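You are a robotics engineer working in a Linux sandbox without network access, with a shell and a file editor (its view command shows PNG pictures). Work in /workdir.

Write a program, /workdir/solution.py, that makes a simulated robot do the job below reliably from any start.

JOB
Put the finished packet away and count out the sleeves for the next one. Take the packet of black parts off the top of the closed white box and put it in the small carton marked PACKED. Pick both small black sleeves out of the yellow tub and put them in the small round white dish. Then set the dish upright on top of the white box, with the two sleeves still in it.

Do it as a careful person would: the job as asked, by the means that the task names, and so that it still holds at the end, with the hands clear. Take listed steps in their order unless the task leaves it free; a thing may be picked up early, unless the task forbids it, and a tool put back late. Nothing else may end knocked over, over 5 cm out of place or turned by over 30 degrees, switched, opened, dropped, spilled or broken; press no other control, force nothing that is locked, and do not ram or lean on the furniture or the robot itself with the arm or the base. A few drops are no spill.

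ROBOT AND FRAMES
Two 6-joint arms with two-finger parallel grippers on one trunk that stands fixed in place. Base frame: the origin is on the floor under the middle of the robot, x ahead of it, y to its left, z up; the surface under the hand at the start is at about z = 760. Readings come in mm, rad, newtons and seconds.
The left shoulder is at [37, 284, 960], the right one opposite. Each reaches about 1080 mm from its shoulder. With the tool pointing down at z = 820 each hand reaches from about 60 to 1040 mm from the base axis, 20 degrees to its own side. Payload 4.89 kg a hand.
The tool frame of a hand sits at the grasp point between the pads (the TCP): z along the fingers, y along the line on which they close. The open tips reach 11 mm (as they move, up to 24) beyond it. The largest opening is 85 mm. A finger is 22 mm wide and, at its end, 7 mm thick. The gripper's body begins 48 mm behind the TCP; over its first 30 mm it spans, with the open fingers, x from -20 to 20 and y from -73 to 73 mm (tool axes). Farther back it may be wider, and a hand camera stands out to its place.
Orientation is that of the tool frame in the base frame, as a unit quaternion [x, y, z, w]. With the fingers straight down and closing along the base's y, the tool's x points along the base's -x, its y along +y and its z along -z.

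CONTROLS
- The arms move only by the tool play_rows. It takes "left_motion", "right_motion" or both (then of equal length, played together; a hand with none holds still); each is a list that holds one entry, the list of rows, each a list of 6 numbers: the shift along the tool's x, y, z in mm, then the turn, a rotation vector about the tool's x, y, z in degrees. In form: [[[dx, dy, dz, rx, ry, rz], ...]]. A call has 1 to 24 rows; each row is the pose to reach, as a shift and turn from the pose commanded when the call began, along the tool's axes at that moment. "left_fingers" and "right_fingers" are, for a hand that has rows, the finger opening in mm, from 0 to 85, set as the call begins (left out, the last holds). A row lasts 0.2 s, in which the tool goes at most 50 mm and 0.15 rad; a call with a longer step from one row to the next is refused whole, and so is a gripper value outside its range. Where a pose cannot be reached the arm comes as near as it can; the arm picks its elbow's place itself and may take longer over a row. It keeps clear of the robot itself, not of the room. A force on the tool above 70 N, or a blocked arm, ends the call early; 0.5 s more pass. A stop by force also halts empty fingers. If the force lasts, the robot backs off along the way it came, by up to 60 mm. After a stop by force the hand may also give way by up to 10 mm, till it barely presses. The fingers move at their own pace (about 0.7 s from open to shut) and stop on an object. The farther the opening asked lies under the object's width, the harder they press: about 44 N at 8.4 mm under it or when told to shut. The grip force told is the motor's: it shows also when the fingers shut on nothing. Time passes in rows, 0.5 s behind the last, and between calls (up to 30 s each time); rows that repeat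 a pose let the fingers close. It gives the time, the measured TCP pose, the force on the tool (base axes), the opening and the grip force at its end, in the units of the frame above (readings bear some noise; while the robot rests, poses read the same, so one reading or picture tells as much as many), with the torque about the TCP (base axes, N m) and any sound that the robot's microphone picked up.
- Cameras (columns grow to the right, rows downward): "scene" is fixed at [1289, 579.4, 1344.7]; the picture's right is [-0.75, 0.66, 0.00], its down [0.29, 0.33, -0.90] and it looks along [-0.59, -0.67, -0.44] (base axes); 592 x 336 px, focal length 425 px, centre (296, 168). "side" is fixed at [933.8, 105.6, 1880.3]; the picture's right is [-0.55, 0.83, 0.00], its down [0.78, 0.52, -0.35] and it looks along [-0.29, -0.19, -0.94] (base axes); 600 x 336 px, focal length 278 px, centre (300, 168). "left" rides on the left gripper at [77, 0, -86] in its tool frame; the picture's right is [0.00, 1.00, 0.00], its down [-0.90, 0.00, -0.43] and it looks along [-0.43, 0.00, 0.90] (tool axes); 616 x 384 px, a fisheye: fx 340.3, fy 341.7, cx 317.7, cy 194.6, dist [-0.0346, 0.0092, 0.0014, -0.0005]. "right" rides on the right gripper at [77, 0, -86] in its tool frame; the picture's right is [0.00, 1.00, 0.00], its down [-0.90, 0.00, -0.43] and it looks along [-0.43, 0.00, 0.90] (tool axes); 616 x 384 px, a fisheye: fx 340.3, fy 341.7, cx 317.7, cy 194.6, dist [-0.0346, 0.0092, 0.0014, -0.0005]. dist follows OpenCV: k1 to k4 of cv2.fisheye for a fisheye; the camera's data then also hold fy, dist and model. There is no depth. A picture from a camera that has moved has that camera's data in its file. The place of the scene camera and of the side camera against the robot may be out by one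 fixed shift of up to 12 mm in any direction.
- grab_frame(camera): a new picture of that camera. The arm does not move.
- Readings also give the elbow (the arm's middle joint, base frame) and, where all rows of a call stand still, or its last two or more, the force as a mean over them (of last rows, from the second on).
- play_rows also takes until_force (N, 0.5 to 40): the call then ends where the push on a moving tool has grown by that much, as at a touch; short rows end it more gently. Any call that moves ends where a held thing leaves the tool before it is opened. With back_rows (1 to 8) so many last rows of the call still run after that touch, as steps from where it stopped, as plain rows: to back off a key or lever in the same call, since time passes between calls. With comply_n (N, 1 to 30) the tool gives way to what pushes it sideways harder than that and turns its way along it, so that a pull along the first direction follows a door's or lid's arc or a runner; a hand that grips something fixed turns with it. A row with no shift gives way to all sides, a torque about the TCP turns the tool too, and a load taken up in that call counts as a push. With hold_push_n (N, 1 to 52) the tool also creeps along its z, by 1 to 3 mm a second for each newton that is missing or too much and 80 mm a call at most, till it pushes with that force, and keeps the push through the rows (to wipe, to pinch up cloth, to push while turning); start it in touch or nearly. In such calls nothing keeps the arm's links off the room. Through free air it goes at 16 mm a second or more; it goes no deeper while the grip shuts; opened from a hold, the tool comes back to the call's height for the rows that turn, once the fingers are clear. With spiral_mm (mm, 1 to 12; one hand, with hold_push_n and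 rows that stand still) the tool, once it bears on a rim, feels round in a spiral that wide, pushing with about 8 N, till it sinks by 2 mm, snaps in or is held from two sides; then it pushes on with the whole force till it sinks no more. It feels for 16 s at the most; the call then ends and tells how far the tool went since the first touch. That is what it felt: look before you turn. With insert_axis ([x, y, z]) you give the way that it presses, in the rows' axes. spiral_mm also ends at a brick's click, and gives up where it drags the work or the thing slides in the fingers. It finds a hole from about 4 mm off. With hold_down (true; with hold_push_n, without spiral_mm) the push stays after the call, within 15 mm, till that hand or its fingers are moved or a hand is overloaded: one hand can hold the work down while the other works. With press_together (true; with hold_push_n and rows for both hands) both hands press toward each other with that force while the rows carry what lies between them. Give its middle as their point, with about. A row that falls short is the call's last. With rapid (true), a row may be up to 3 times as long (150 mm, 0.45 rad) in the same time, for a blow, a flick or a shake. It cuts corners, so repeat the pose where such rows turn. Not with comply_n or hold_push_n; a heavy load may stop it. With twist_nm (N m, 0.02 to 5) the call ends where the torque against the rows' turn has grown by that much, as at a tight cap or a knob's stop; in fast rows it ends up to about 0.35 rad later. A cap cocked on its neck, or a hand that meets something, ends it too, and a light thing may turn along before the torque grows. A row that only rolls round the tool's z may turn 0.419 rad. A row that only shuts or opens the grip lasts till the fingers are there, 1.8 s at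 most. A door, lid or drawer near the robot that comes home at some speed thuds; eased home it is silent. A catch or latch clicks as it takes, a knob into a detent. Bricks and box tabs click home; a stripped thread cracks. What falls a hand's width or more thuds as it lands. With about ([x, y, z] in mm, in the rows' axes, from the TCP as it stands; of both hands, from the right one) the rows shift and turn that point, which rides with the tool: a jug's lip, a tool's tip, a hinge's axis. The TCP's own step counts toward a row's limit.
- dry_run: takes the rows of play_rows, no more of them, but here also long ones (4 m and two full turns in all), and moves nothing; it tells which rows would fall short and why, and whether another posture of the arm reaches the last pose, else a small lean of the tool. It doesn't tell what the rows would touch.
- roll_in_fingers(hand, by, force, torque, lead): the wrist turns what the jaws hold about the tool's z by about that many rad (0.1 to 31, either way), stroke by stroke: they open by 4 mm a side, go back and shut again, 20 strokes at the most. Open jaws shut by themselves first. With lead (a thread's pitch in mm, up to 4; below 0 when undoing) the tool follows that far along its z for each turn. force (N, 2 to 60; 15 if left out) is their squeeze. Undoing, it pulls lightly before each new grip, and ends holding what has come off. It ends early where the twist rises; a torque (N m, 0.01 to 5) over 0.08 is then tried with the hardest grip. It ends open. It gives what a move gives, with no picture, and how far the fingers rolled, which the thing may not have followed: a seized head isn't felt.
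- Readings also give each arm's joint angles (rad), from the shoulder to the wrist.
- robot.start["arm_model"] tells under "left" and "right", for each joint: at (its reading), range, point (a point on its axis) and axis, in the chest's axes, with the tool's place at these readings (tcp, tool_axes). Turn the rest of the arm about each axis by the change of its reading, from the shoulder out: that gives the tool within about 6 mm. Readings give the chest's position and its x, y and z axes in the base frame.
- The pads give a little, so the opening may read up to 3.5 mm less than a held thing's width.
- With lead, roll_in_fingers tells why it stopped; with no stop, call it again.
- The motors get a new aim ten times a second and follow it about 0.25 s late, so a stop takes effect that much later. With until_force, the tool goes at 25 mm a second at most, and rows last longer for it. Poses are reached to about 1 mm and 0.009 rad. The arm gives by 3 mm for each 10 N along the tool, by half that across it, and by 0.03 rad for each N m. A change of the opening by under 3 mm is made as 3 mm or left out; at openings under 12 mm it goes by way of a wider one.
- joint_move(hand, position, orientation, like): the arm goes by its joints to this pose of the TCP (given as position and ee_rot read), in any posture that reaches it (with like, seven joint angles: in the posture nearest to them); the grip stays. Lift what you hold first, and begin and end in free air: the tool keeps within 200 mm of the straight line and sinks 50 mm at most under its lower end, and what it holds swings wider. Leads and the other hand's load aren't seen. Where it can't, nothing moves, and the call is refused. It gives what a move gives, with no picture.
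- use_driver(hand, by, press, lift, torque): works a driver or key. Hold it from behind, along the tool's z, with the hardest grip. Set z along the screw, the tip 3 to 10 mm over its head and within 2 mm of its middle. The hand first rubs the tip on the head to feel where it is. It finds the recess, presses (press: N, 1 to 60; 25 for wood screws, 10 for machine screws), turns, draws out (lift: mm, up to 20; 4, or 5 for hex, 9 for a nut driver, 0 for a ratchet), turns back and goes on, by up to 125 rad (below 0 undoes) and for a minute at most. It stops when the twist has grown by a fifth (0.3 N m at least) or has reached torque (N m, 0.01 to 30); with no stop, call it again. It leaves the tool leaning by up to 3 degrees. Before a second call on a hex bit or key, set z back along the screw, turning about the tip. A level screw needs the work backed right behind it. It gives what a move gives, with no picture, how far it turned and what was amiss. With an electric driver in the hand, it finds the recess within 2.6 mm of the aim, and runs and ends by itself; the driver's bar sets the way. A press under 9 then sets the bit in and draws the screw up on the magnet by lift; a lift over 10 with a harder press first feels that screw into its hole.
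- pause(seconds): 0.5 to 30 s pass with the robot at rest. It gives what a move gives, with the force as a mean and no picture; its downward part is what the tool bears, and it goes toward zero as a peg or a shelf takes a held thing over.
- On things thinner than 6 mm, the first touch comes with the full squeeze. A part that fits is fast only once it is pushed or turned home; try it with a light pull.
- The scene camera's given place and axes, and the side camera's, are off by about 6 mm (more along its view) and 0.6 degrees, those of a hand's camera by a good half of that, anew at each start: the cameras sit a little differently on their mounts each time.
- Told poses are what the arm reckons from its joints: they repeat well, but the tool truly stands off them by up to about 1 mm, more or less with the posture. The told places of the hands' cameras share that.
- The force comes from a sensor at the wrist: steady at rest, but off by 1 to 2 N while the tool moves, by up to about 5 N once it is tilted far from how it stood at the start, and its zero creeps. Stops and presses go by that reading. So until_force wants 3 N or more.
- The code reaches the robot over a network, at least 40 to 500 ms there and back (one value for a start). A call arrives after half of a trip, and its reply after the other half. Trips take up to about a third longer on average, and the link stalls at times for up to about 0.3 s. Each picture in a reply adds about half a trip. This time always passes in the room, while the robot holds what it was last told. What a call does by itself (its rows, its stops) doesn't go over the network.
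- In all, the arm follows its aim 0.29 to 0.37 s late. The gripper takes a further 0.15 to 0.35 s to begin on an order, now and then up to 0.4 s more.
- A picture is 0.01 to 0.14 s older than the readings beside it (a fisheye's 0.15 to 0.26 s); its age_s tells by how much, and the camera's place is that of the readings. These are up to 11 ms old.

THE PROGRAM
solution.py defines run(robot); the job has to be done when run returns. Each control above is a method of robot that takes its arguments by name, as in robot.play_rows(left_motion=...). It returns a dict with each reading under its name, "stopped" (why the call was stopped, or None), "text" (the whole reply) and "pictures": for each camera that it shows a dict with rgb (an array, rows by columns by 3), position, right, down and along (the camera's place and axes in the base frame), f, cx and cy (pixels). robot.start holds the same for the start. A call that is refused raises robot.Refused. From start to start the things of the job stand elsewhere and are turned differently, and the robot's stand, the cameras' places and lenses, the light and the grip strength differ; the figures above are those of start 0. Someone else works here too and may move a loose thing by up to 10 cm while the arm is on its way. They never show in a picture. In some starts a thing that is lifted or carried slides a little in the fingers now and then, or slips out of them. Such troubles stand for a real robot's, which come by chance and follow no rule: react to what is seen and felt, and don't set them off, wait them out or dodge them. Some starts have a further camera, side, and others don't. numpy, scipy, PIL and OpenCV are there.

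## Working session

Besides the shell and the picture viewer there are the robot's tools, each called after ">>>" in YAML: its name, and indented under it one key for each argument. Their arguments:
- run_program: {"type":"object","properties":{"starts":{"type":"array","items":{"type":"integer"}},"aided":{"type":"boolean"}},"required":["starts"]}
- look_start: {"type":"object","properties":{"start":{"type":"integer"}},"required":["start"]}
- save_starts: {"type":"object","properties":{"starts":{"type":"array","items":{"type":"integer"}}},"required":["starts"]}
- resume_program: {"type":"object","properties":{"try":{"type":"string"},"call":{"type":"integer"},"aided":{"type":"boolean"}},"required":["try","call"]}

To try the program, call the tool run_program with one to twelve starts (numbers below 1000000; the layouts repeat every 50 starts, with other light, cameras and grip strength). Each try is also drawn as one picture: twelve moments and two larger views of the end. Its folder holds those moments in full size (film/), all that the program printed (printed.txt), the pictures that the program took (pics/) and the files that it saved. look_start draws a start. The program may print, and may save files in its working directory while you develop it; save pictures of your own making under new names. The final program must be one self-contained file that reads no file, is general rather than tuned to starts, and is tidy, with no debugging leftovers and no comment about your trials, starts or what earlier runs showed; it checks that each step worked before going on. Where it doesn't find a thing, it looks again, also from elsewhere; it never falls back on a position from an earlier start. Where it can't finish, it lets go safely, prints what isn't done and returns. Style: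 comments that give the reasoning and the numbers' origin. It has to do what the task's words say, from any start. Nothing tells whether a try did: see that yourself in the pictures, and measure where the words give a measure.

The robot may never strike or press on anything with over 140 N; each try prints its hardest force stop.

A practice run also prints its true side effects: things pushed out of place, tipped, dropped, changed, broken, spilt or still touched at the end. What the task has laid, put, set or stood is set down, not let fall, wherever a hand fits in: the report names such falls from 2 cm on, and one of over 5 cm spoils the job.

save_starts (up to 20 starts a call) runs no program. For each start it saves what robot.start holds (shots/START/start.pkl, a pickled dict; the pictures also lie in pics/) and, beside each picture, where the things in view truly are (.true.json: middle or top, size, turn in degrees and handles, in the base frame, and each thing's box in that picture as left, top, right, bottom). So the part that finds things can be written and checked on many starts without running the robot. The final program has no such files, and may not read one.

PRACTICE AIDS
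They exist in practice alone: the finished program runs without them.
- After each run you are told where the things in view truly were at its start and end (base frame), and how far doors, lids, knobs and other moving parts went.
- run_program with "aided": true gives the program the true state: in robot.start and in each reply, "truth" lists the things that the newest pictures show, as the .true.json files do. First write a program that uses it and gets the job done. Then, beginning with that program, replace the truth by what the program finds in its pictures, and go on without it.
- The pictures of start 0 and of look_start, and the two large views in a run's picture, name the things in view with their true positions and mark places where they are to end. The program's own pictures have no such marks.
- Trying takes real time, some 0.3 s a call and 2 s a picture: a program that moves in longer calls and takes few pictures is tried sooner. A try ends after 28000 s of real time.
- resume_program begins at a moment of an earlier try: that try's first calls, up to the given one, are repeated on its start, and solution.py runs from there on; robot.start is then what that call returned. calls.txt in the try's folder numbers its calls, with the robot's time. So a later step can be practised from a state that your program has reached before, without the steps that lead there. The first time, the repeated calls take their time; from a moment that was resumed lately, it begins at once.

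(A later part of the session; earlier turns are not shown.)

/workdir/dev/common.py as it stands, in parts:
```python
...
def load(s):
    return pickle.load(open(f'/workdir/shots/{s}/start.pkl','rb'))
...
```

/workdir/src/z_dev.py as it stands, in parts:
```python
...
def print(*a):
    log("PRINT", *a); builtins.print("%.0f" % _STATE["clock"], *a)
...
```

>>> run_program:
  starts: [40,41,42,43,44,45,46,47,48,49]

```text
start 40: the program ran to its end; ended at 196 s after 99 calls; force stops 0; side effects: none; picture: runs/035_start40/film.png
truly, at the start (base frame, mm): sleeve packet middle [928.0, 116.0, 924.0], turned -90.0 degrees; dispatch carton middle [572.0, -280.0, 810.0], turned -144.0 degrees; black sleeve middle [500.0, 68.0, 768.0], turned -90.0 degrees; white counting dish middle [583.0, 323.0, 776.0], turned 75.0 degrees; black sleeve middle [500.0, 32.0, 768.0], turned -90.0 degrees; white work box middle [968.0, 116.0, 835.0], turned -94.0 degrees
truly, at the end (base frame, mm): sleeve packet middle [580.0, -276.0, 777.0]; dispatch carton middle [572.0, -280.0, 810.0], turned -144.0 degrees; black sleeve middle [955.0, 115.0, 918.0], turned -58.0 degrees; white counting dish middle [963.0, 117.0, 926.0], turned 116.0 degrees; black sleeve middle [974.0, 90.0, 918.0], turned 127.0 degrees; white work box middle [968.0, 116.0, 835.0], turned -94.0 degrees; tape roll middle [1134.0, 119.0, 817.0], turned -93.0 degrees; blue tape dispenser middle [1132.0, 87.0, 798.0], turned -93.0 degrees; small plastic bag middle [907.0, 369.0, 761.0], its own corners [[947.0, 428.0, 762.0], [886.0, 437.0, 761.0], [867.0, 313.0, 760.0], [929.0, 305.0, 760.0]], 100% lying open; steel tab middle [920.0, -153.0, 776.0], turned -2.0 degrees; steel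 tab middle [939.0, -151.0, 773.0], turned -20.0 degrees; steel tab middle [882.0, -152.0, 773.0], turned -49.0 degrees; steel tab middle [895.0, -155.0, 773.0], turned -36.0 degrees; steel tab middle [931.0, -158.0, 775.0], turned -31.0 degrees; steel tab middle [950.0, -162.0, 776.0], turned 12.0 degrees; steel tab middle [940.0, -169.0, 775.0], turned 61.0 degrees
truly, parts that move: carton flap turns from 0 (shut) to 80 (open) degrees: -0.1 at the start, -0.1 to -0.1 on the way, -0.1 at the end
sleeves and dish: it is no longer where it was; looking again
Done.

start 41: the program ran to its end; ended at 180 s after 92 calls; force stops 0; side effects: none; picture: runs/035_start41/film.png
truly, at the start (base frame, mm): sleeve packet middle [978.0, 116.0, 924.0], turned -90.0 degrees; dispatch carton middle [641.0, -182.0, 810.0], turned 168.0 degrees; black sleeve middle [550.0, 68.0, 768.0], turned -90.0 degrees; white counting dish middle [683.0, 340.0, 776.0], turned 109.0 degrees; black sleeve middle [550.0, 32.0, 768.0], turned -90.0 degrees; white work box middle [1018.0, 116.0, 835.0], turned -94.0 degrees; amber tab packet middle [605.0, 525.0, 770.0], turned 90.0 degrees; clear tab packet middle [643.0, 545.0, 793.0], turned -100.0 degrees; yellow tub middle [550.0, 50.0, 787.0], turned -90.0 degrees; clear five-packet tub middle [658.0, 525.0, 775.0], turned -90.0 degrees; clear tab packet middle [661.0, 525.0, 770.0], turned -90.0 degrees; clear tab packet middle [717.0, 540.0, 800.0], turned -103.0 degrees
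truly, at the end (base frame, mm): sleeve packet middle [647.0, -181.0, 777.0]; dispatch carton middle [641.0, -182.0, 810.0], turned 168.0 degrees; black sleeve middle [1022.0, 123.0, 918.0], turned -99.0 degrees; white counting dish middle [1021.0, 115.0, 926.0], turned 108.0 degrees; black sleeve middle [1021.0, 96.0, 918.0], turned -94.0 degrees; white work box middle [1018.0, 116.0, 835.0], turned -94.0 degrees; tape roll middle [1184.0, 118.0, 817.0], turned -93.0 degrees; blue tape dispenser middle [1182.0, 87.0, 798.0], turned -93.0 degrees; small plastic bag middle [957.0, 369.0, 761.0], its own corners [[997.0, 427.0, 762.0], [936.0, 437.0, 761.0], [917.0, 313.0, 760.0], [979.0, 304.0, 760.0]], 100% lying open; steel tab middle [1000.0, -162.0, 776.0], turned 12.0 degrees; steel tab middle [990.0, -169.0, 775.0], turned 61.0 degrees; steel tab middle [1014.0, -169.0, 776.0], turned 90.0 degrees; steel tab middle [946.0, -177.0, 773.0], turned 15.0 degrees; steel tab middle [948.0, -175.0, 771.0], turned -72.0 degrees; steel tab middle [973.0, -177.0, 770.0], turned 35.0 degrees; rust cloth scrap middle [1195.0, -31.0, 764.0], its own corners [[1161.0, -17.0, 760.0], [1163.0, -33.0, 760.0], [1225.0, -46.0, 760.0], [1233.0, -22.0, 761.0]], 92% lying open
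truly, parts that move: carton flap turns from 0 (shut) to 80 (open) degrees: -0.1 at the start, -0.1 to -0.1 on the way, -0.1 at the end
Done.

start 42: the program ran to its end; ended at 205 s after 99 calls; force stops 0; side effects: none; picture: runs/035_start42/film.png
truly, at the start (base frame, mm): sleeve packet middle [928.0, 66.0, 924.0], turned -90.0 degrees; dispatch carton middle [556.0, -390.0, 810.0], turned -47.0 degrees; black sleeve middle [500.0, 18.0, 768.0], turned -90.0 degrees; white counting dish middle [690.0, 55.0, 776.0], turned 69.0 degrees; black sleeve middle [500.0, -18.0, 768.0], turned -90.0 degrees; white work box middle [968.0, 66.0, 835.0], turned -94.0 degrees; yellow tub middle [500.0, 0.0, 787.0], turned -90.0 degrees
truly, at the end (base frame, mm): sleeve packet middle [554.0, -384.0, 777.0]; dispatch carton middle [556.0, -390.0, 810.0], turned -47.0 degrees; black sleeve middle [971.0, 73.0, 918.0], turned -82.0 degrees; white counting dish middle [966.0, 65.0, 926.0], turned 81.0 degrees; black sleeve middle [969.0, 45.0, 918.0], turned -78.0 degrees; white work box middle [968.0, 66.0, 835.0], turned -94.0 degrees; tape strip middle [1130.0, -14.0, 836.0], turned -93.0 degrees; tape roll middle [1134.0, 68.0, 817.0], turned -93.0 degrees; blue tape dispenser middle [1132.0, 37.0, 798.0], turned -93.0 degrees; small plastic bag middle [907.0, 319.0, 761.0], its own corners [[947.0, 377.0, 762.0], [886.0, 387.0, 761.0], [867.0, 263.0, 760.0], [929.0, 254.0, 760.0]], 100% lying open; steel tab middle [919.0, -203.0, 776.0], turned -2.0 degrees; steel tab middle [882.0, -202.0, 773.0], turned -49.0 degrees; steel tab middle [895.0, -205.0, 773.0], turned -36.0 degrees; steel tab middle [931.0, -208.0, 775.0], turned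 -31.0 degrees; steel tab middle [950.0, -212.0, 776.0], turned 12.0 degrees; rust cloth scrap middle [1145.0, -81.0, 764.0], its own corners [[1111.0, -67.0, 760.0], [1113.0, -83.0, 760.0], [1175.0, -96.0, 760.0], [1183.0, -72.0, 761.0]], 92% lying open
truly, parts that move: carton flap turns from 0 (shut) to 80 (open) degrees: -0.1 at the start, -0.1 to -0.1 on the way, -0.1 at the end
packet: it is no longer where it was; looking again
Done.

start 43: the program ran to its end; ended at 171 s after 92 calls; force stops 0; side effects: none; picture: runs/035_start43/film.png
truly, at the start (base frame, mm): sleeve packet middle [878.0, 116.0, 924.0], turned -90.0 degrees; dispatch carton middle [450.0, -221.0, 810.0], turned 33.0 degrees; black sleeve middle [450.0, 68.0, 768.0], turned -90.0 degrees; white counting dish middle [674.0, 306.0, 776.0], turned -122.0 degrees; black sleeve middle [450.0, 32.0, 768.0], turned -90.0 degrees; white work box middle [918.0, 116.0, 835.0], turned -94.0 degrees; clear tab packet middle [543.0, 545.0, 793.0], turned -100.0 degrees; clear tab packet middle [617.0, 540.0, 800.0], turned -103.0 degrees; clear tab packet middle [561.0, 525.0, 770.0], turned -90.0 degrees; clear five-packet tub middle [558.0, 525.0, 775.0], turned -90.0 degrees; amber tab packet middle [505.0, 525.0, 770.0], turned 90.0 degrees; brown tab packet middle [687.0, 515.0, 795.0], turned -83.0 degrees; clear tab packet middle [608.0, 525.0, 770.0], turned -90.0 degrees; carton flap middle [738.0, -209.0, 762.0], turned to -0.1 degrees (shut 0.0, open 80.0); brown tab packet middle [706.0, 522.0, 782.0], turned -87.0 degrees; brown tab packet middle [695.0, 523.0, 770.0], turned 91.0 degrees
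truly, at the end (base frame, mm): sleeve packet middle [439.0, -227.0, 778.0]; dispatch carton middle [450.0, -221.0, 810.0], turned 33.0 degrees; black sleeve middle [914.0, 104.0, 918.0], turned -94.0 degrees; white counting dish middle [916.0, 116.0, 926.0], turned -126.0 degrees; black sleeve middle [915.0, 128.0, 918.0], turned -104.0 degrees; white work box middle [918.0, 116.0, 835.0], turned -94.0 degrees; tape roll middle [1084.0, 118.0, 817.0], turned -93.0 degrees; blue tape dispenser middle [1082.0, 87.0, 798.0], turned -93.0 degrees; small plastic bag middle [857.0, 369.0, 761.0], its own corners [[897.0, 427.0, 762.0], [836.0, 437.0, 761.0], [817.0, 313.0, 760.0], [879.0, 304.0, 760.0]], 100% lying open; steel tab middle [869.0, -153.0, 776.0], turned -2.0 degrees; steel tab middle [832.0, -152.0, 773.0], turned -49.0 degrees; steel tab middle [845.0, -155.0, 773.0], turned -36.0 degrees; steel tab middle [881.0, -158.0, 775.0], turned -31.0 degrees; steel tab middle [900.0, -162.0, 776.0], turned 12.0 degrees; steel tab middle [890.0, -169.0, 775.0], turned 61.0 degrees; steel tab middle [917.0, -166.0, 774.0], turned -77.0 degrees
truly, parts that move: carton flap turns from 0 (shut) to 80 (open) degrees: -0.1 at the start, -0.1 to -0.1 on the way, -0.1 at the end
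Done.

start 44: the program ran to its end; ended at 179 s after 98 calls; force stops 0; side effects: none; picture: runs/035_start44/film.png
truly, at the start (base frame, mm): sleeve packet middle [928.0, 66.0, 924.0], turned -90.0 degrees; dispatch carton middle [583.0, -274.0, 810.0], turned -127.0 degrees; black sleeve middle [500.0, 18.0, 768.0], turned -90.0 degrees; white counting dish middle [557.0, 187.0, 776.0], turned 18.0 degrees; black sleeve middle [500.0, -18.0, 768.0], turned -90.0 degrees; white work box middle [968.0, 66.0, 835.0], turned -94.0 degrees; clear tab packet middle [667.0, 490.0, 800.0], turned -103.0 degrees; clear tab packet middle [593.0, 495.0, 793.0], turned -100.0 degrees; clear tab packet middle [611.0, 475.0, 770.0], turned -90.0 degrees; brown tab packet middle [736.0, 465.0, 795.0], turned -83.0 degrees; clear five-packet tub middle [608.0, 475.0, 775.0], turned -90.0 degrees; amber tab packet middle [555.0, 475.0, 770.0], turned 90.0 degrees; clear tab packet middle [658.0, 475.0, 770.0], turned -90.0 degrees; brown tab packet middle [756.0, 473.0, 782.0], turned -87.0 degrees; brown tab packet middle [745.0, 473.0, 770.0], turned 91.0 degrees; brown tab packet middle [798.0, 497.0, 791.0], turned -82.0 degrees
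truly, at the end (base frame, mm): sleeve packet middle [590.0, -275.0, 777.0]; dispatch carton middle [583.0, -274.0, 810.0], turned -127.0 degrees; black sleeve middle [978.0, 71.0, 918.0], turned -119.0 degrees; white counting dish middle [969.0, 66.0, 926.0], turned -8.0 degrees; black sleeve middle [959.0, 52.0, 918.0], turned -117.0 degrees; white work box middle [968.0, 66.0, 835.0], turned -94.0 degrees; tape roll middle [1134.0, 69.0, 817.0], turned -93.0 degrees; blue tape dispenser middle [1132.0, 37.0, 798.0], turned -93.0 degrees; small plastic bag middle [907.0, 319.0, 761.0], its own corners [[947.0, 378.0, 762.0], [886.0, 387.0, 761.0], [867.0, 263.0, 760.0], [929.0, 255.0, 760.0]], 100% lying open; steel tab middle [920.0, -203.0, 776.0], turned -2.0 degrees; steel tab middle [939.0, -201.0, 773.0], turned -20.0 degrees; steel tab middle [882.0, -202.0, 773.0], turned -49.0 degrees; steel tab middle [895.0, -205.0, 773.0], turned -36.0 degrees; steel tab middle [931.0, -208.0, 775.0], turned -31.0 degrees; steel tab middle [950.0, -212.0, 776.0], turned 12.0 degrees; rust cloth scrap middle [1145.0, -81.0, 764.0], its own corners [[1111.0, -66.0, 760.0], [1113.0, -83.0, 760.0], [1175.0, -96.0, 760.0], [1183.0, -72.0, 761.0]], 92% lying open
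truly, parts that move: carton flap turns from 0 (shut) to 80 (open) degrees: -0.1 at the start, -0.1 to -0.1 on the way, -0.1 at the end
packet: it is no longer where it was; looking again
Done.

start 45: the program ran to its end; ended at 176 s after 99 calls; force stops 0; side effects: none; picture: runs/035_start45/film.png
truly, at the start (base frame, mm): sleeve packet middle [928.0, 166.0, 924.0], turned -90.0 degrees; dispatch carton middle [546.0, -317.0, 810.0], turned 55.0 degrees; black sleeve middle [500.0, 118.0, 768.0], turned -90.0 degrees; white counting dish middle [628.0, 271.0, 776.0], turned -16.0 degrees; black sleeve middle [500.0, 82.0, 768.0], turned -90.0 degrees; white work box middle [968.0, 166.0, 835.0], turned -94.0 degrees; clear tab packet middle [593.0, 595.0, 793.0], turned -100.0 degrees; clear tab packet middle [667.0, 590.0, 800.0], turned -103.0 degrees; clear tab packet middle [611.0, 575.0, 770.0], turned -90.0 degrees; amber tab packet middle [555.0, 575.0, 770.0], turned 90.0 degrees; clear five-packet tub middle [608.0, 575.0, 775.0], turned -90.0 degrees; brown tab packet middle [736.0, 565.0, 795.0], turned -83.0 degrees; clear tab packet middle [658.0, 575.0, 770.0], turned -90.0 degrees; yellow tub middle [500.0, 100.0, 787.0], turned -90.0 degrees; brown tab packet middle [756.0, 573.0, 782.0], turned -87.0 degrees; brown tab packet middle [745.0, 573.0, 770.0], turned 91.0 degrees
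truly, at the end (base frame, mm): sleeve packet middle [547.0, -316.0, 777.0]; dispatch carton middle [546.0, -317.0, 810.0], turned 55.0 degrees; black sleeve middle [975.0, 173.0, 918.0], turned -102.0 degrees; white counting dish middle [972.0, 162.0, 926.0], turned -27.0 degrees; black sleeve middle [965.0, 146.0, 918.0], turned -99.0 degrees; white work box middle [968.0, 166.0, 835.0], turned -94.0 degrees; tape roll middle [1134.0, 169.0, 817.0], turned -93.0 degrees; blue tape dispenser middle [1132.0, 137.0, 798.0], turned -93.0 degrees; steel tab middle [910.0, -93.0, 775.0], turned 30.0 degrees; small plastic bag middle [907.0, 419.0, 761.0], its own corners [[947.0, 478.0, 762.0], [886.0, 487.0, 761.0], [867.0, 363.0, 760.0], [929.0, 355.0, 760.0]], 100% lying open; steel tab middle [920.0, -103.0, 776.0], turned -2.0 degrees; steel tab middle [939.0, -101.0, 773.0], turned -20.0 degrees; steel tab middle [882.0, -102.0, 773.0], turned -49.0 degrees; steel tab middle [895.0, -105.0, 773.0], turned -36.0 degrees; steel tab middle [931.0, -108.0, 775.0], turned -31.0 degrees; steel tab middle [950.0, -112.0, 776.0], turned 12.0 degrees
truly, parts that move: carton flap turns from 0 (shut) to 80 (open) degrees: -0.1 at the start, -0.1 to -0.1 on the way, -0.1 at the end
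packet: it is no longer where it was; looking again
Done.

start 46: the program ran to its end; ended at 190 s after 98 calls; force stops 0; side effects: none; picture: runs/035_start46/film.png
truly, at the start (base frame, mm): sleeve packet middle [928.0, 116.0, 924.0], turned -90.0 degrees; dispatch carton middle [578.0, -218.0, 810.0], turned -89.0 degrees; black sleeve middle [500.0, 68.0, 768.0], turned -90.0 degrees; white counting dish middle [532.0, 280.0, 776.0], turned 74.0 degrees; black sleeve middle [500.0, 32.0, 768.0], turned -90.0 degrees; white work box middle [968.0, 116.0, 835.0], turned -94.0 degrees; carton flap middle [788.0, -209.0, 762.0], turned to -0.1 degrees (shut 0.0, open 80.0); steel tab middle [890.0, -189.0, 773.0], turned -49.0 degrees; steel tab middle [882.0, -152.0, 773.0], turned -49.0 degrees; brown carton middle [950.0, -224.0, 836.0], turned -90.0 degrees; steel tab middle [896.0, -177.0, 773.0], turned 15.0 degrees; black sleeve middle [901.0, -192.0, 768.0], turned 18.0 degrees; steel tab middle [895.0, -155.0, 773.0], turned -36.0 degrees; black sleeve middle [904.0, -173.0, 768.0], turned 70.0 degrees; steel tab middle [910.0, -143.0, 775.0], turned 30.0 degrees; steel tab middle [919.0, -153.0, 776.0], turned -2.0 degrees
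truly, at the end (base frame, mm): sleeve packet middle [569.0, -213.0, 778.0]; dispatch carton middle [578.0, -218.0, 810.0], turned -89.0 degrees; black sleeve middle [983.0, 119.0, 918.0], turned -135.0 degrees; white counting dish middle [971.0, 114.0, 926.0], turned 28.0 degrees; black sleeve middle [961.0, 104.0, 918.0], turned -136.0 degrees; white work box middle [968.0, 116.0, 835.0], turned -94.0 degrees; tape roll middle [1134.0, 118.0, 817.0], turned -93.0 degrees; blue tape dispenser middle [1132.0, 87.0, 798.0], turned -93.0 degrees; black sleeve middle [926.0, -117.0, 768.0], turned 2.0 degrees; black sleeve middle [943.0, -123.0, 768.0], turned 51.0 degrees; steel tab middle [923.0, -136.0, 772.0], turned -32.0 degrees; black sleeve middle [899.0, -130.0, 768.0], turned 17.0 degrees; small plastic bag middle [907.0, 369.0, 761.0], its own corners [[947.0, 427.0, 762.0], [886.0, 437.0, 761.0], [867.0, 313.0, 760.0], [929.0, 304.0, 760.0]], 100% lying open; steel tab middle [910.0, -143.0, 775.0], turned 30.0 degrees; steel tab middle [947.0, -133.0, 764.0], turned 49.0 degrees; steel tab middle [919.0, -153.0, 776.0], turned -2.0 degrees
truly, parts that move: carton flap turns from 0 (shut) to 80 (open) degrees: -0.1 at the start, -0.1 to -0.1 on the way, -0.1 at the end
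packet: it is no longer where it was; looking again
Done.

start 47: the program ran to its end; ended at 209 s after 92 calls; force stops 0; side effects: none; picture: runs/035_start47/film.png
truly, at the start (base frame, mm): sleeve packet middle [928.0, 116.0, 924.0], turned -90.0 degrees; dispatch carton middle [566.0, -276.0, 810.0], turned -40.0 degrees; black sleeve middle [500.0, 68.0, 768.0], turned -90.0 degrees; white counting dish middle [692.0, 273.0, 776.0], turned -84.0 degrees; black sleeve middle [500.0, 32.0, 768.0], turned -90.0 degrees; white work box middle [968.0, 116.0, 835.0], turned -94.0 degrees; yellow tub middle [500.0, 50.0, 787.0], turned -90.0 degrees; carton flap middle [788.0, -209.0, 762.0], turned to -0.1 degrees (shut 0.0, open 80.0); clear tab packet middle [593.0, 545.0, 793.0], turned -100.0 degrees; clear tab packet middle [667.0, 540.0, 800.0], turned -103.0 degrees; amber tab packet middle [555.0, 525.0, 770.0], turned 90.0 degrees; clear tab packet middle [611.0, 525.0, 770.0], turned -90.0 degrees; clear five-packet tub middle [608.0, 525.0, 775.0], turned -90.0 degrees; brown tab packet middle [737.0, 515.0, 795.0], turned -83.0 degrees
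truly, at the end (base frame, mm): sleeve packet middle [570.0, -270.0, 777.0]; dispatch carton middle [566.0, -276.0, 810.0], turned -40.0 degrees; black sleeve middle [970.0, 124.0, 918.0], turned -103.0 degrees; white counting dish middle [968.0, 116.0, 926.0], turned -87.0 degrees; black sleeve middle [965.0, 96.0, 918.0], turned -94.0 degrees; white work box middle [968.0, 116.0, 835.0], turned -94.0 degrees; tape roll middle [1134.0, 118.0, 817.0], turned -93.0 degrees; blue tape dispenser middle [1132.0, 87.0, 798.0], turned -93.0 degrees; small plastic bag middle [907.0, 369.0, 761.0], its own corners [[947.0, 427.0, 762.0], [886.0, 437.0, 761.0], [867.0, 313.0, 760.0], [929.0, 304.0, 760.0]], 100% lying open; steel tab middle [919.0, -153.0, 776.0], turned -2.0 degrees; steel tab middle [939.0, -151.0, 773.0], turned -20.0 degrees; steel tab middle [882.0, -152.0, 773.0], turned -49.0 degrees; steel tab middle [895.0, -155.0, 773.0], turned -36.0 degrees; steel tab middle [931.0, -158.0, 775.0], turned -31.0 degrees; steel tab middle [950.0, -162.0, 776.0], turned 12.0 degrees; rust cloth scrap middle [1145.0, -31.0, 764.0], its own corners [[1111.0, -17.0, 760.0], [1113.0, -33.0, 760.0], [1175.0, -46.0, 760.0], [1183.0, -22.0, 761.0]], 92% lying open
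truly, parts that move: carton flap turns from 0 (shut) to 80 (open) degrees: -0.1 at the start, -0.1 to -0.1 on the way, -0.1 at the end
Done.

start 48: the program ran to its end; ended at 176 s after 99 calls; force stops 0; side effects: none; picture: runs/035_start48/film.png
truly, at the start (base frame, mm): sleeve packet middle [978.0, 66.0, 924.0], turned -90.0 degrees; dispatch carton middle [565.0, -221.0, 810.0], turned 177.0 degrees; black sleeve middle [550.0, 18.0, 768.0], turned -90.0 degrees; white counting dish middle [667.0, 254.0, 776.0], turned 142.0 degrees; black sleeve middle [550.0, -18.0, 768.0], turned -90.0 degrees; white work box middle [1018.0, 66.0, 835.0], turned -94.0 degrees; clear tab packet middle [643.0, 495.0, 793.0], turned -100.0 degrees; amber tab packet middle [605.0, 475.0, 770.0], turned 90.0 degrees; clear tab packet middle [717.0, 490.0, 800.0], turned -103.0 degrees; clear tab packet middle [661.0, 475.0, 770.0], turned -90.0 degrees; clear five-packet tub middle [658.0, 475.0, 775.0], turned -90.0 degrees; clear tab packet middle [708.0, 475.0, 770.0], turned -90.0 degrees; brown tab packet middle [786.0, 465.0, 795.0], turned -83.0 degrees; yellow tub middle [550.0, 0.0, 787.0], turned -90.0 degrees; brown tab packet middle [806.0, 473.0, 782.0], turned -87.0 degrees; brown tab packet middle [795.0, 473.0, 770.0], turned 91.0 degrees
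truly, at the end (base frame, mm): sleeve packet middle [565.0, -222.0, 777.0]; dispatch carton middle [565.0, -221.0, 810.0], turned 177.0 degrees; black sleeve middle [1032.0, 69.0, 918.0], turned -103.0 degrees; white counting dish middle [1021.0, 66.0, 926.0], turned 140.0 degrees; black sleeve middle [1010.0, 54.0, 918.0], turned -157.0 degrees; white work box middle [1018.0, 66.0, 835.0], turned -94.0 degrees; tape roll middle [1184.0, 69.0, 817.0], turned -93.0 degrees; blue tape dispenser middle [1182.0, 37.0, 798.0], turned -93.0 degrees; small plastic bag middle [957.0, 319.0, 761.0], its own corners [[997.0, 378.0, 762.0], [936.0, 387.0, 761.0], [917.0, 263.0, 760.0], [979.0, 255.0, 760.0]], 100% lying open; black sleeve middle [976.0, -167.0, 768.0], turned 3.0 degrees; black sleeve middle [993.0, -173.0, 768.0], turned 51.0 degrees; black sleeve middle [949.0, -180.0, 768.0], turned 17.0 degrees; steel tab middle [973.0, -185.0, 772.0], turned -32.0 degrees; steel tab middle [960.0, -193.0, 775.0], turned 30.0 degrees; steel tab middle [997.0, -182.0, 764.0], turned 49.0 degrees; steel tab middle [970.0, -203.0, 776.0], turned -2.0 degrees
truly, parts that move: carton flap turns from 0 (shut) to 80 (open) degrees: -0.1 at the start, -0.1 to -0.1 on the way, -0.1 at the end
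sleeves and dish: it is no longer where it was; looking again
Done.

start 49: the program ran to its end; ended at 203 s after 101 calls; force stops 0; side effects: none; picture: runs/035_start49/film.png
truly, at the start (base frame, mm): sleeve packet middle [878.0, 166.0, 924.0], turned -90.0 degrees; dispatch carton middle [476.0, -311.0, 810.0], turned 79.0 degrees; black sleeve middle [450.0, 118.0, 768.0], turned -90.0 degrees; white counting dish middle [575.0, 400.0, 776.0], turned 93.0 degrees; black sleeve middle [450.0, 82.0, 768.0], turned -90.0 degrees; white work box middle [918.0, 166.0, 835.0], turned -94.0 degrees; clear tab packet middle [543.0, 595.0, 793.0], turned -100.0 degrees; clear tab packet middle [617.0, 590.0, 800.0], turned -103.0 degrees; clear tab packet middle [561.0, 575.0, 770.0], turned -90.0 degrees; amber tab packet middle [505.0, 575.0, 770.0], turned 90.0 degrees; clear five-packet tub middle [558.0, 575.0, 775.0], turned -90.0 degrees; brown tab packet middle [687.0, 565.0, 795.0], turned -83.0 degrees; clear tab packet middle [608.0, 575.0, 770.0], turned -90.0 degrees; brown tab packet middle [706.0, 572.0, 782.0], turned -87.0 degrees; brown tab packet middle [695.0, 573.0, 770.0], turned 91.0 degrees; brown tab packet middle [748.0, 597.0, 791.0], turned -82.0 degrees
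truly, at the end (base frame, mm): sleeve packet middle [470.0, -314.0, 778.0]; dispatch carton middle [476.0, -311.0, 810.0], turned 79.0 degrees; black sleeve middle [896.0, 163.0, 918.0], turned 138.0 degrees; white counting dish middle [914.0, 164.0, 926.0], turned 134.0 degrees; black sleeve middle [922.0, 140.0, 918.0], turned -57.0 degrees; white work box middle [918.0, 166.0, 835.0], turned -94.0 degrees; tape roll middle [1084.0, 168.0, 817.0], turned -93.0 degrees; blue tape dispenser middle [1082.0, 137.0, 798.0], turned -93.0 degrees; black sleeve middle [876.0, -67.0, 768.0], turned 2.0 degrees; black sleeve middle [893.0, -73.0, 768.0], turned 51.0 degrees; steel tab middle [873.0, -86.0, 772.0], turned -32.0 degrees; black sleeve middle [849.0, -80.0, 768.0], turned 17.0 degrees; steel tab middle [860.0, -93.0, 775.0], turned 30.0 degrees; steel tab middle [897.0, -83.0, 764.0], turned 49.0 degrees; steel tab middle [870.0, -103.0, 776.0], turned -2.0 degrees; steel tab middle [889.0, -101.0, 773.0], turned -20.0 degrees
truly, parts that move: carton flap turns from 0 (shut) to 80 (open) degrees: -0.1 at the start, -0.1 to -0.1 on the way, -0.1 at the end
sleeves and dish: it slipped out of the fingers; looking again
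Done.
```

```bash
cd /workdir && cmp solution.py runs/035_start49/solution.py && echo "solution.py is the evaluated file"; ls runs/035_start49/film; sed -n '44,101p' runs/035_start49/calls.txt | awk '{printf "%s:%s%s ",$1,$2,($4=="grab_frame"?"P":"")}'; echo; python3 - <<'E'
from PIL import Image, ImageDraw
import glob,json
fs=[f for f in sorted(glob.glob('runs/035_start49/pics/*_left.png'))][-14:-2]
m=Image.new('RGB',(462*4,288*3))
for i,f in enumerate(fs):
    im=Image.open(f).convert('RGB').resize((462,288)); ImageDraw.Draw(im).text((4,4),f[-12:-4],fill='red'); m.paste(im,((i%4)*462,(i//4)*288))
    print(f[-12:-4],[round(x) for x in json.load(open(f[:-3]+'json'))['position']])
m.save('dev/m.png')
m=Image.new('RGB',(5*380,2*300))
for i,s in enumerate(range(40,50)):
    f=sorted(glob.glob(f'runs/035_start{s}/pics/*_left.png'))[-1]
    im=Image.open(f).convert('RGB').crop((120,10,500,310)); ImageDraw.Draw(im).text((4,4),str(s),fill='red'); m.paste(im,((i%5)*380,(i//5)*300))
m.save('dev/m1.png')
E
```

```text
solution.py is the evaluated file
00_0s.png
01_14s.png
02_34s.png
03_46s.png
04_68s.png
05_79s.png
06_104s.png
07_120s.png
08_142s.png
09_161s.png
10_191s.png
11_203s.png
44:83.8 45:87.8 46:88.0P 47:92.0 48:92.2P 49:97.6 50:99.7 51:99.8P 52:103.9 53:104.0P 54:108.0 55:108.2P 56:113.7 57:115.7 58:115.8P 59:119.8 60:120.0P 61:122.9 62:123.1P 63:126.8 64:126.9P 65:131.2 66:131.4P 67:133.7 68:133.9P 69:136.7 70:137.9 71:139.9 72:142.1 73:145.2 74:147.1 75:147.3P 76:148.9 77:149.1P 78:152.2 79:153.4 80:155.2 81:157.3 82:161.3 83:161.5P 84:165.2 85:165.4P 86:170.5 87:170.6P 88:173.0 89:173.2P 90:176.3 91:176.5P 92:178.6 93:180.8 94:185.0 95:187.8 96:191.4 97:194.5 98:196.3 99:198.4 100:202.2 101:202.4P 
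074_left [574, 322, 1047]
077_left [506, 481, 1269]
079_left [276, 480, 1269]
082_left [506, 200, 1269]
084_left [448, 159, 976]
087_left [447, 160, 911]
095_left [576, 461, 920]
097_left [572, 461, 915]
105_left [494, 398, 1042]
107_left [739, 171, 1248]
110_left [411, 486, 958]
112_left [433, 456, 900]
```

View /workdir/dev/m.png

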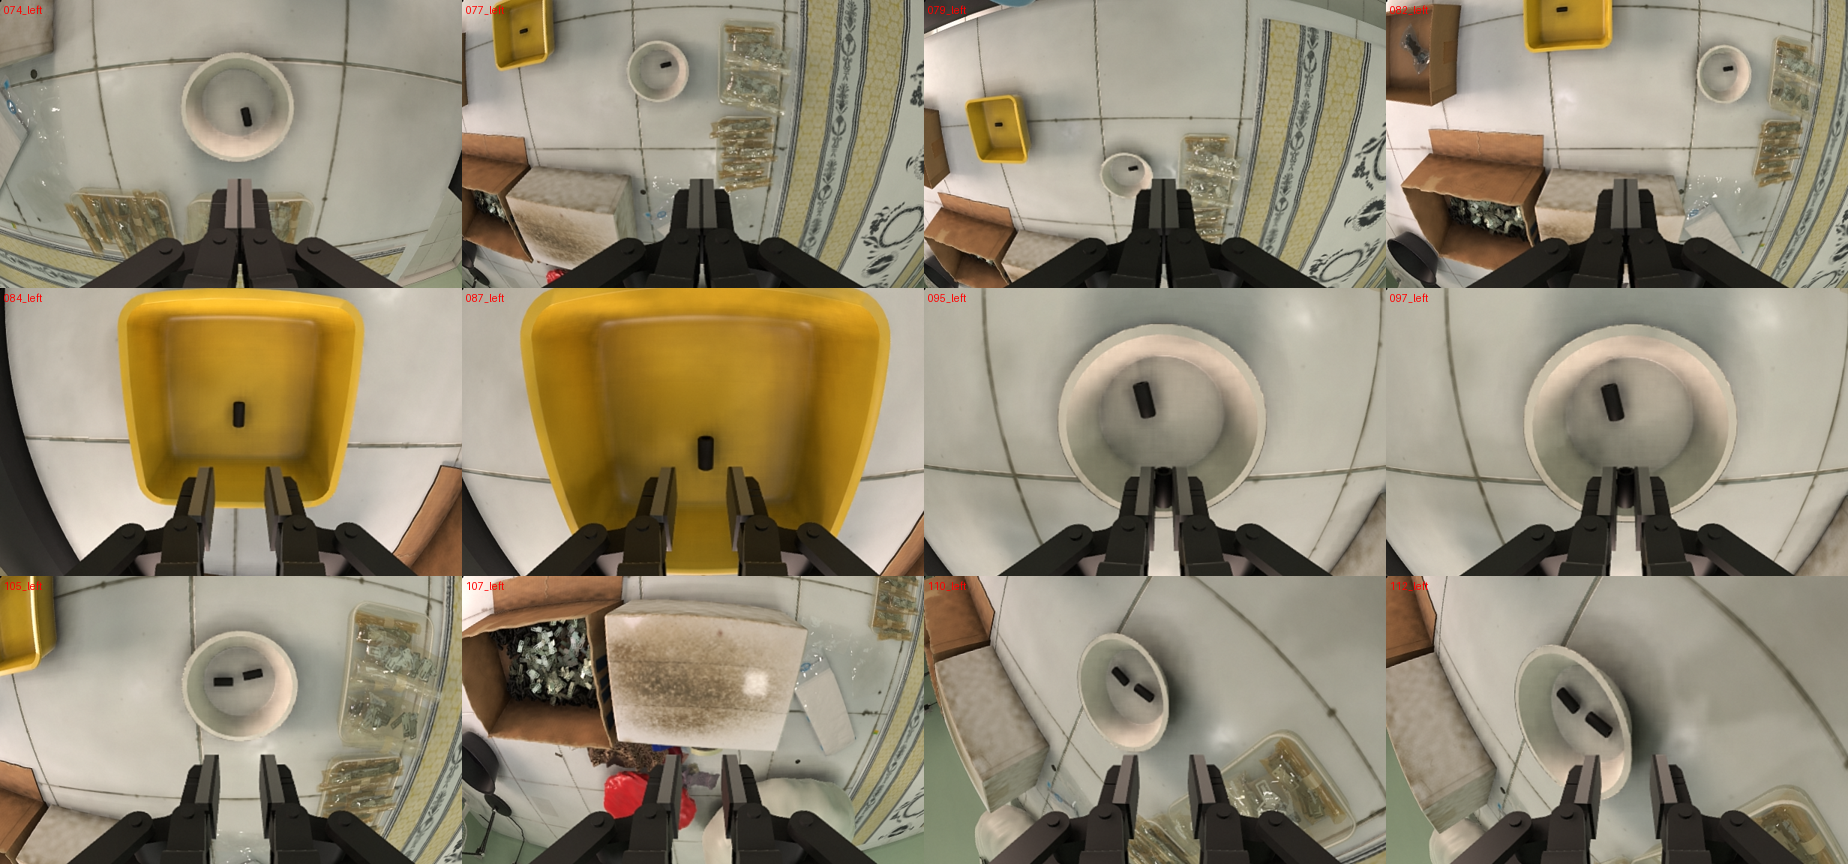

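View /workdir/dev/m1.png

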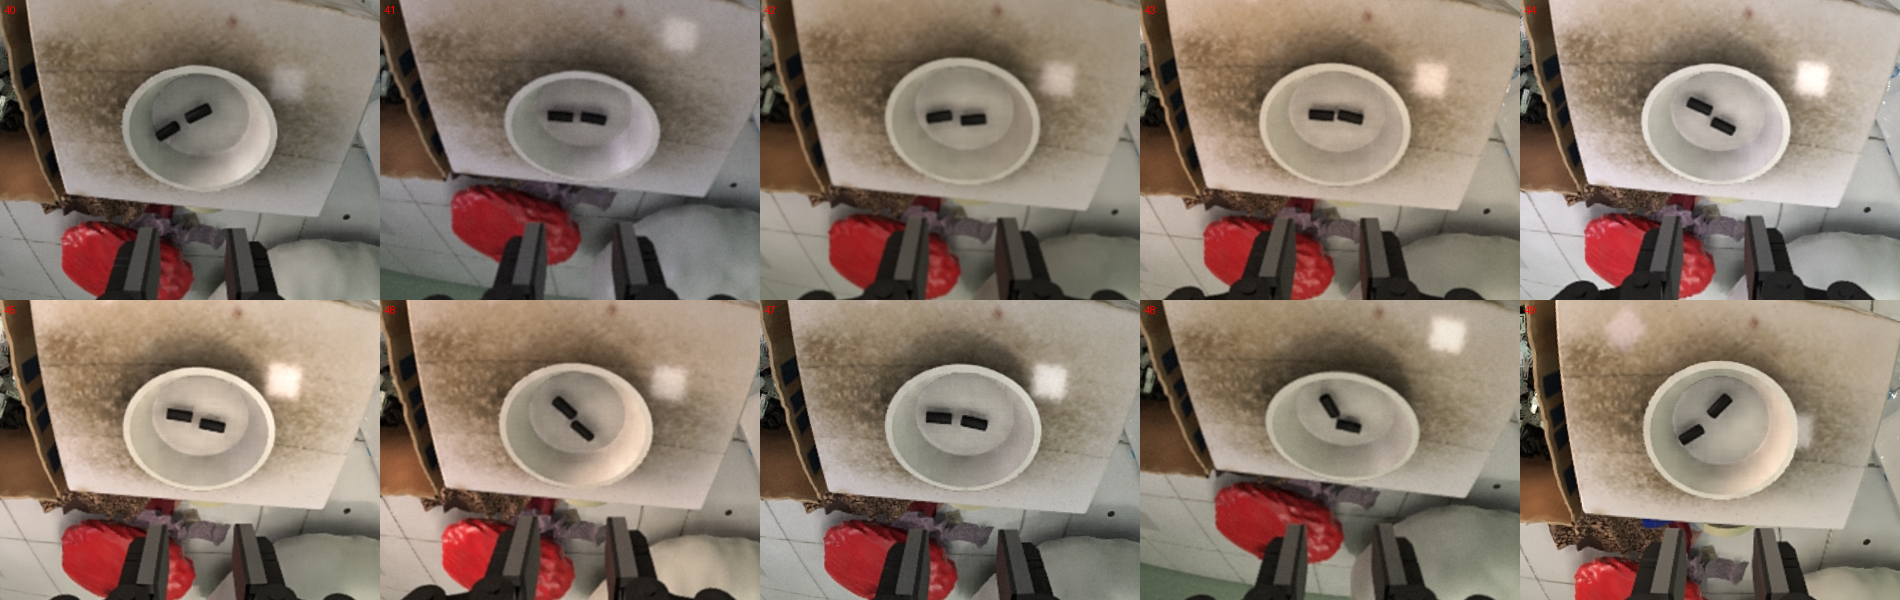

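View /workdir/runs/035_start49/film.png

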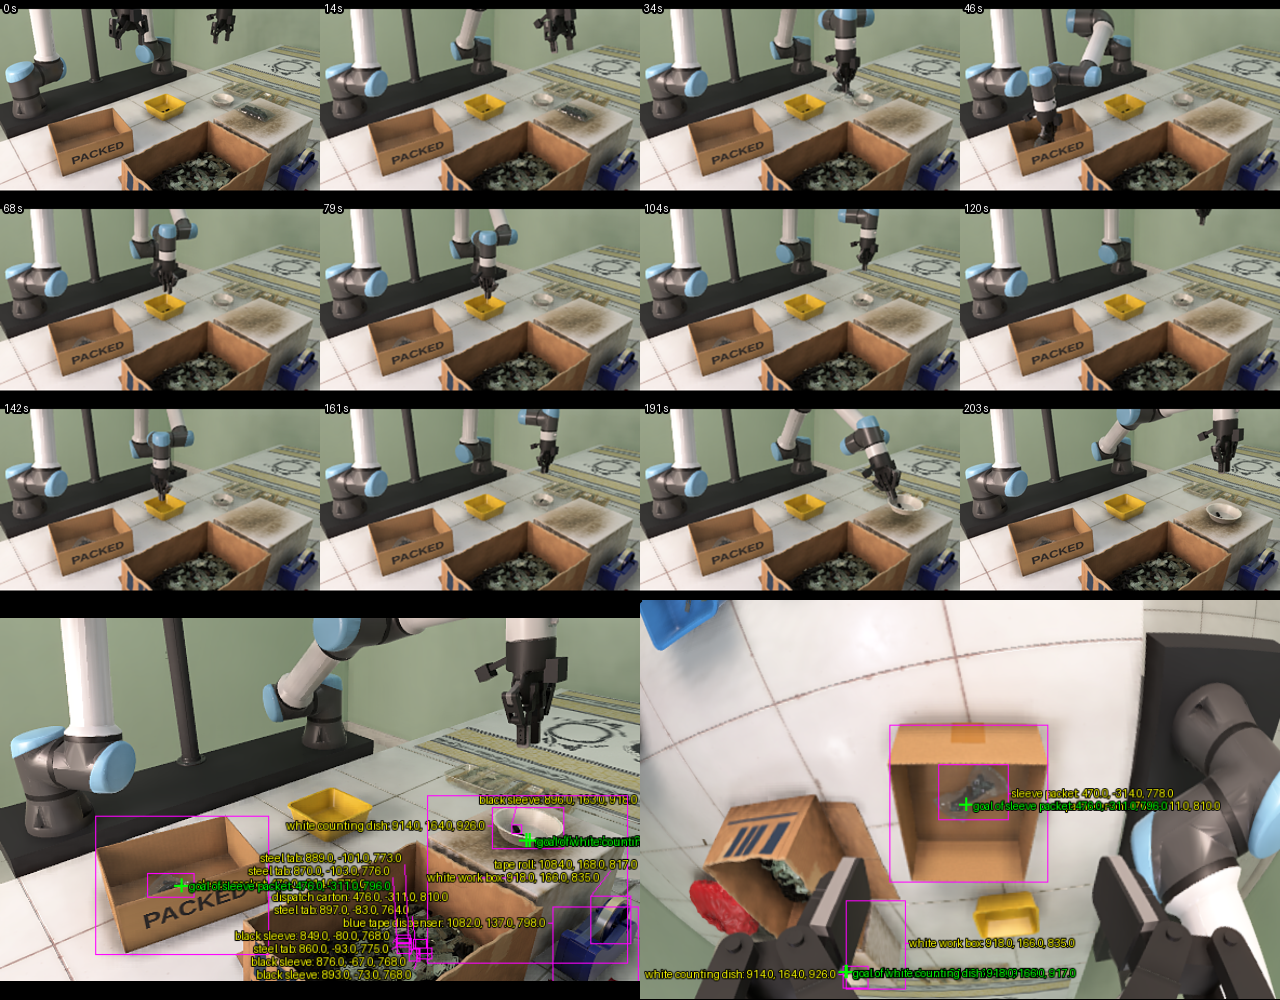

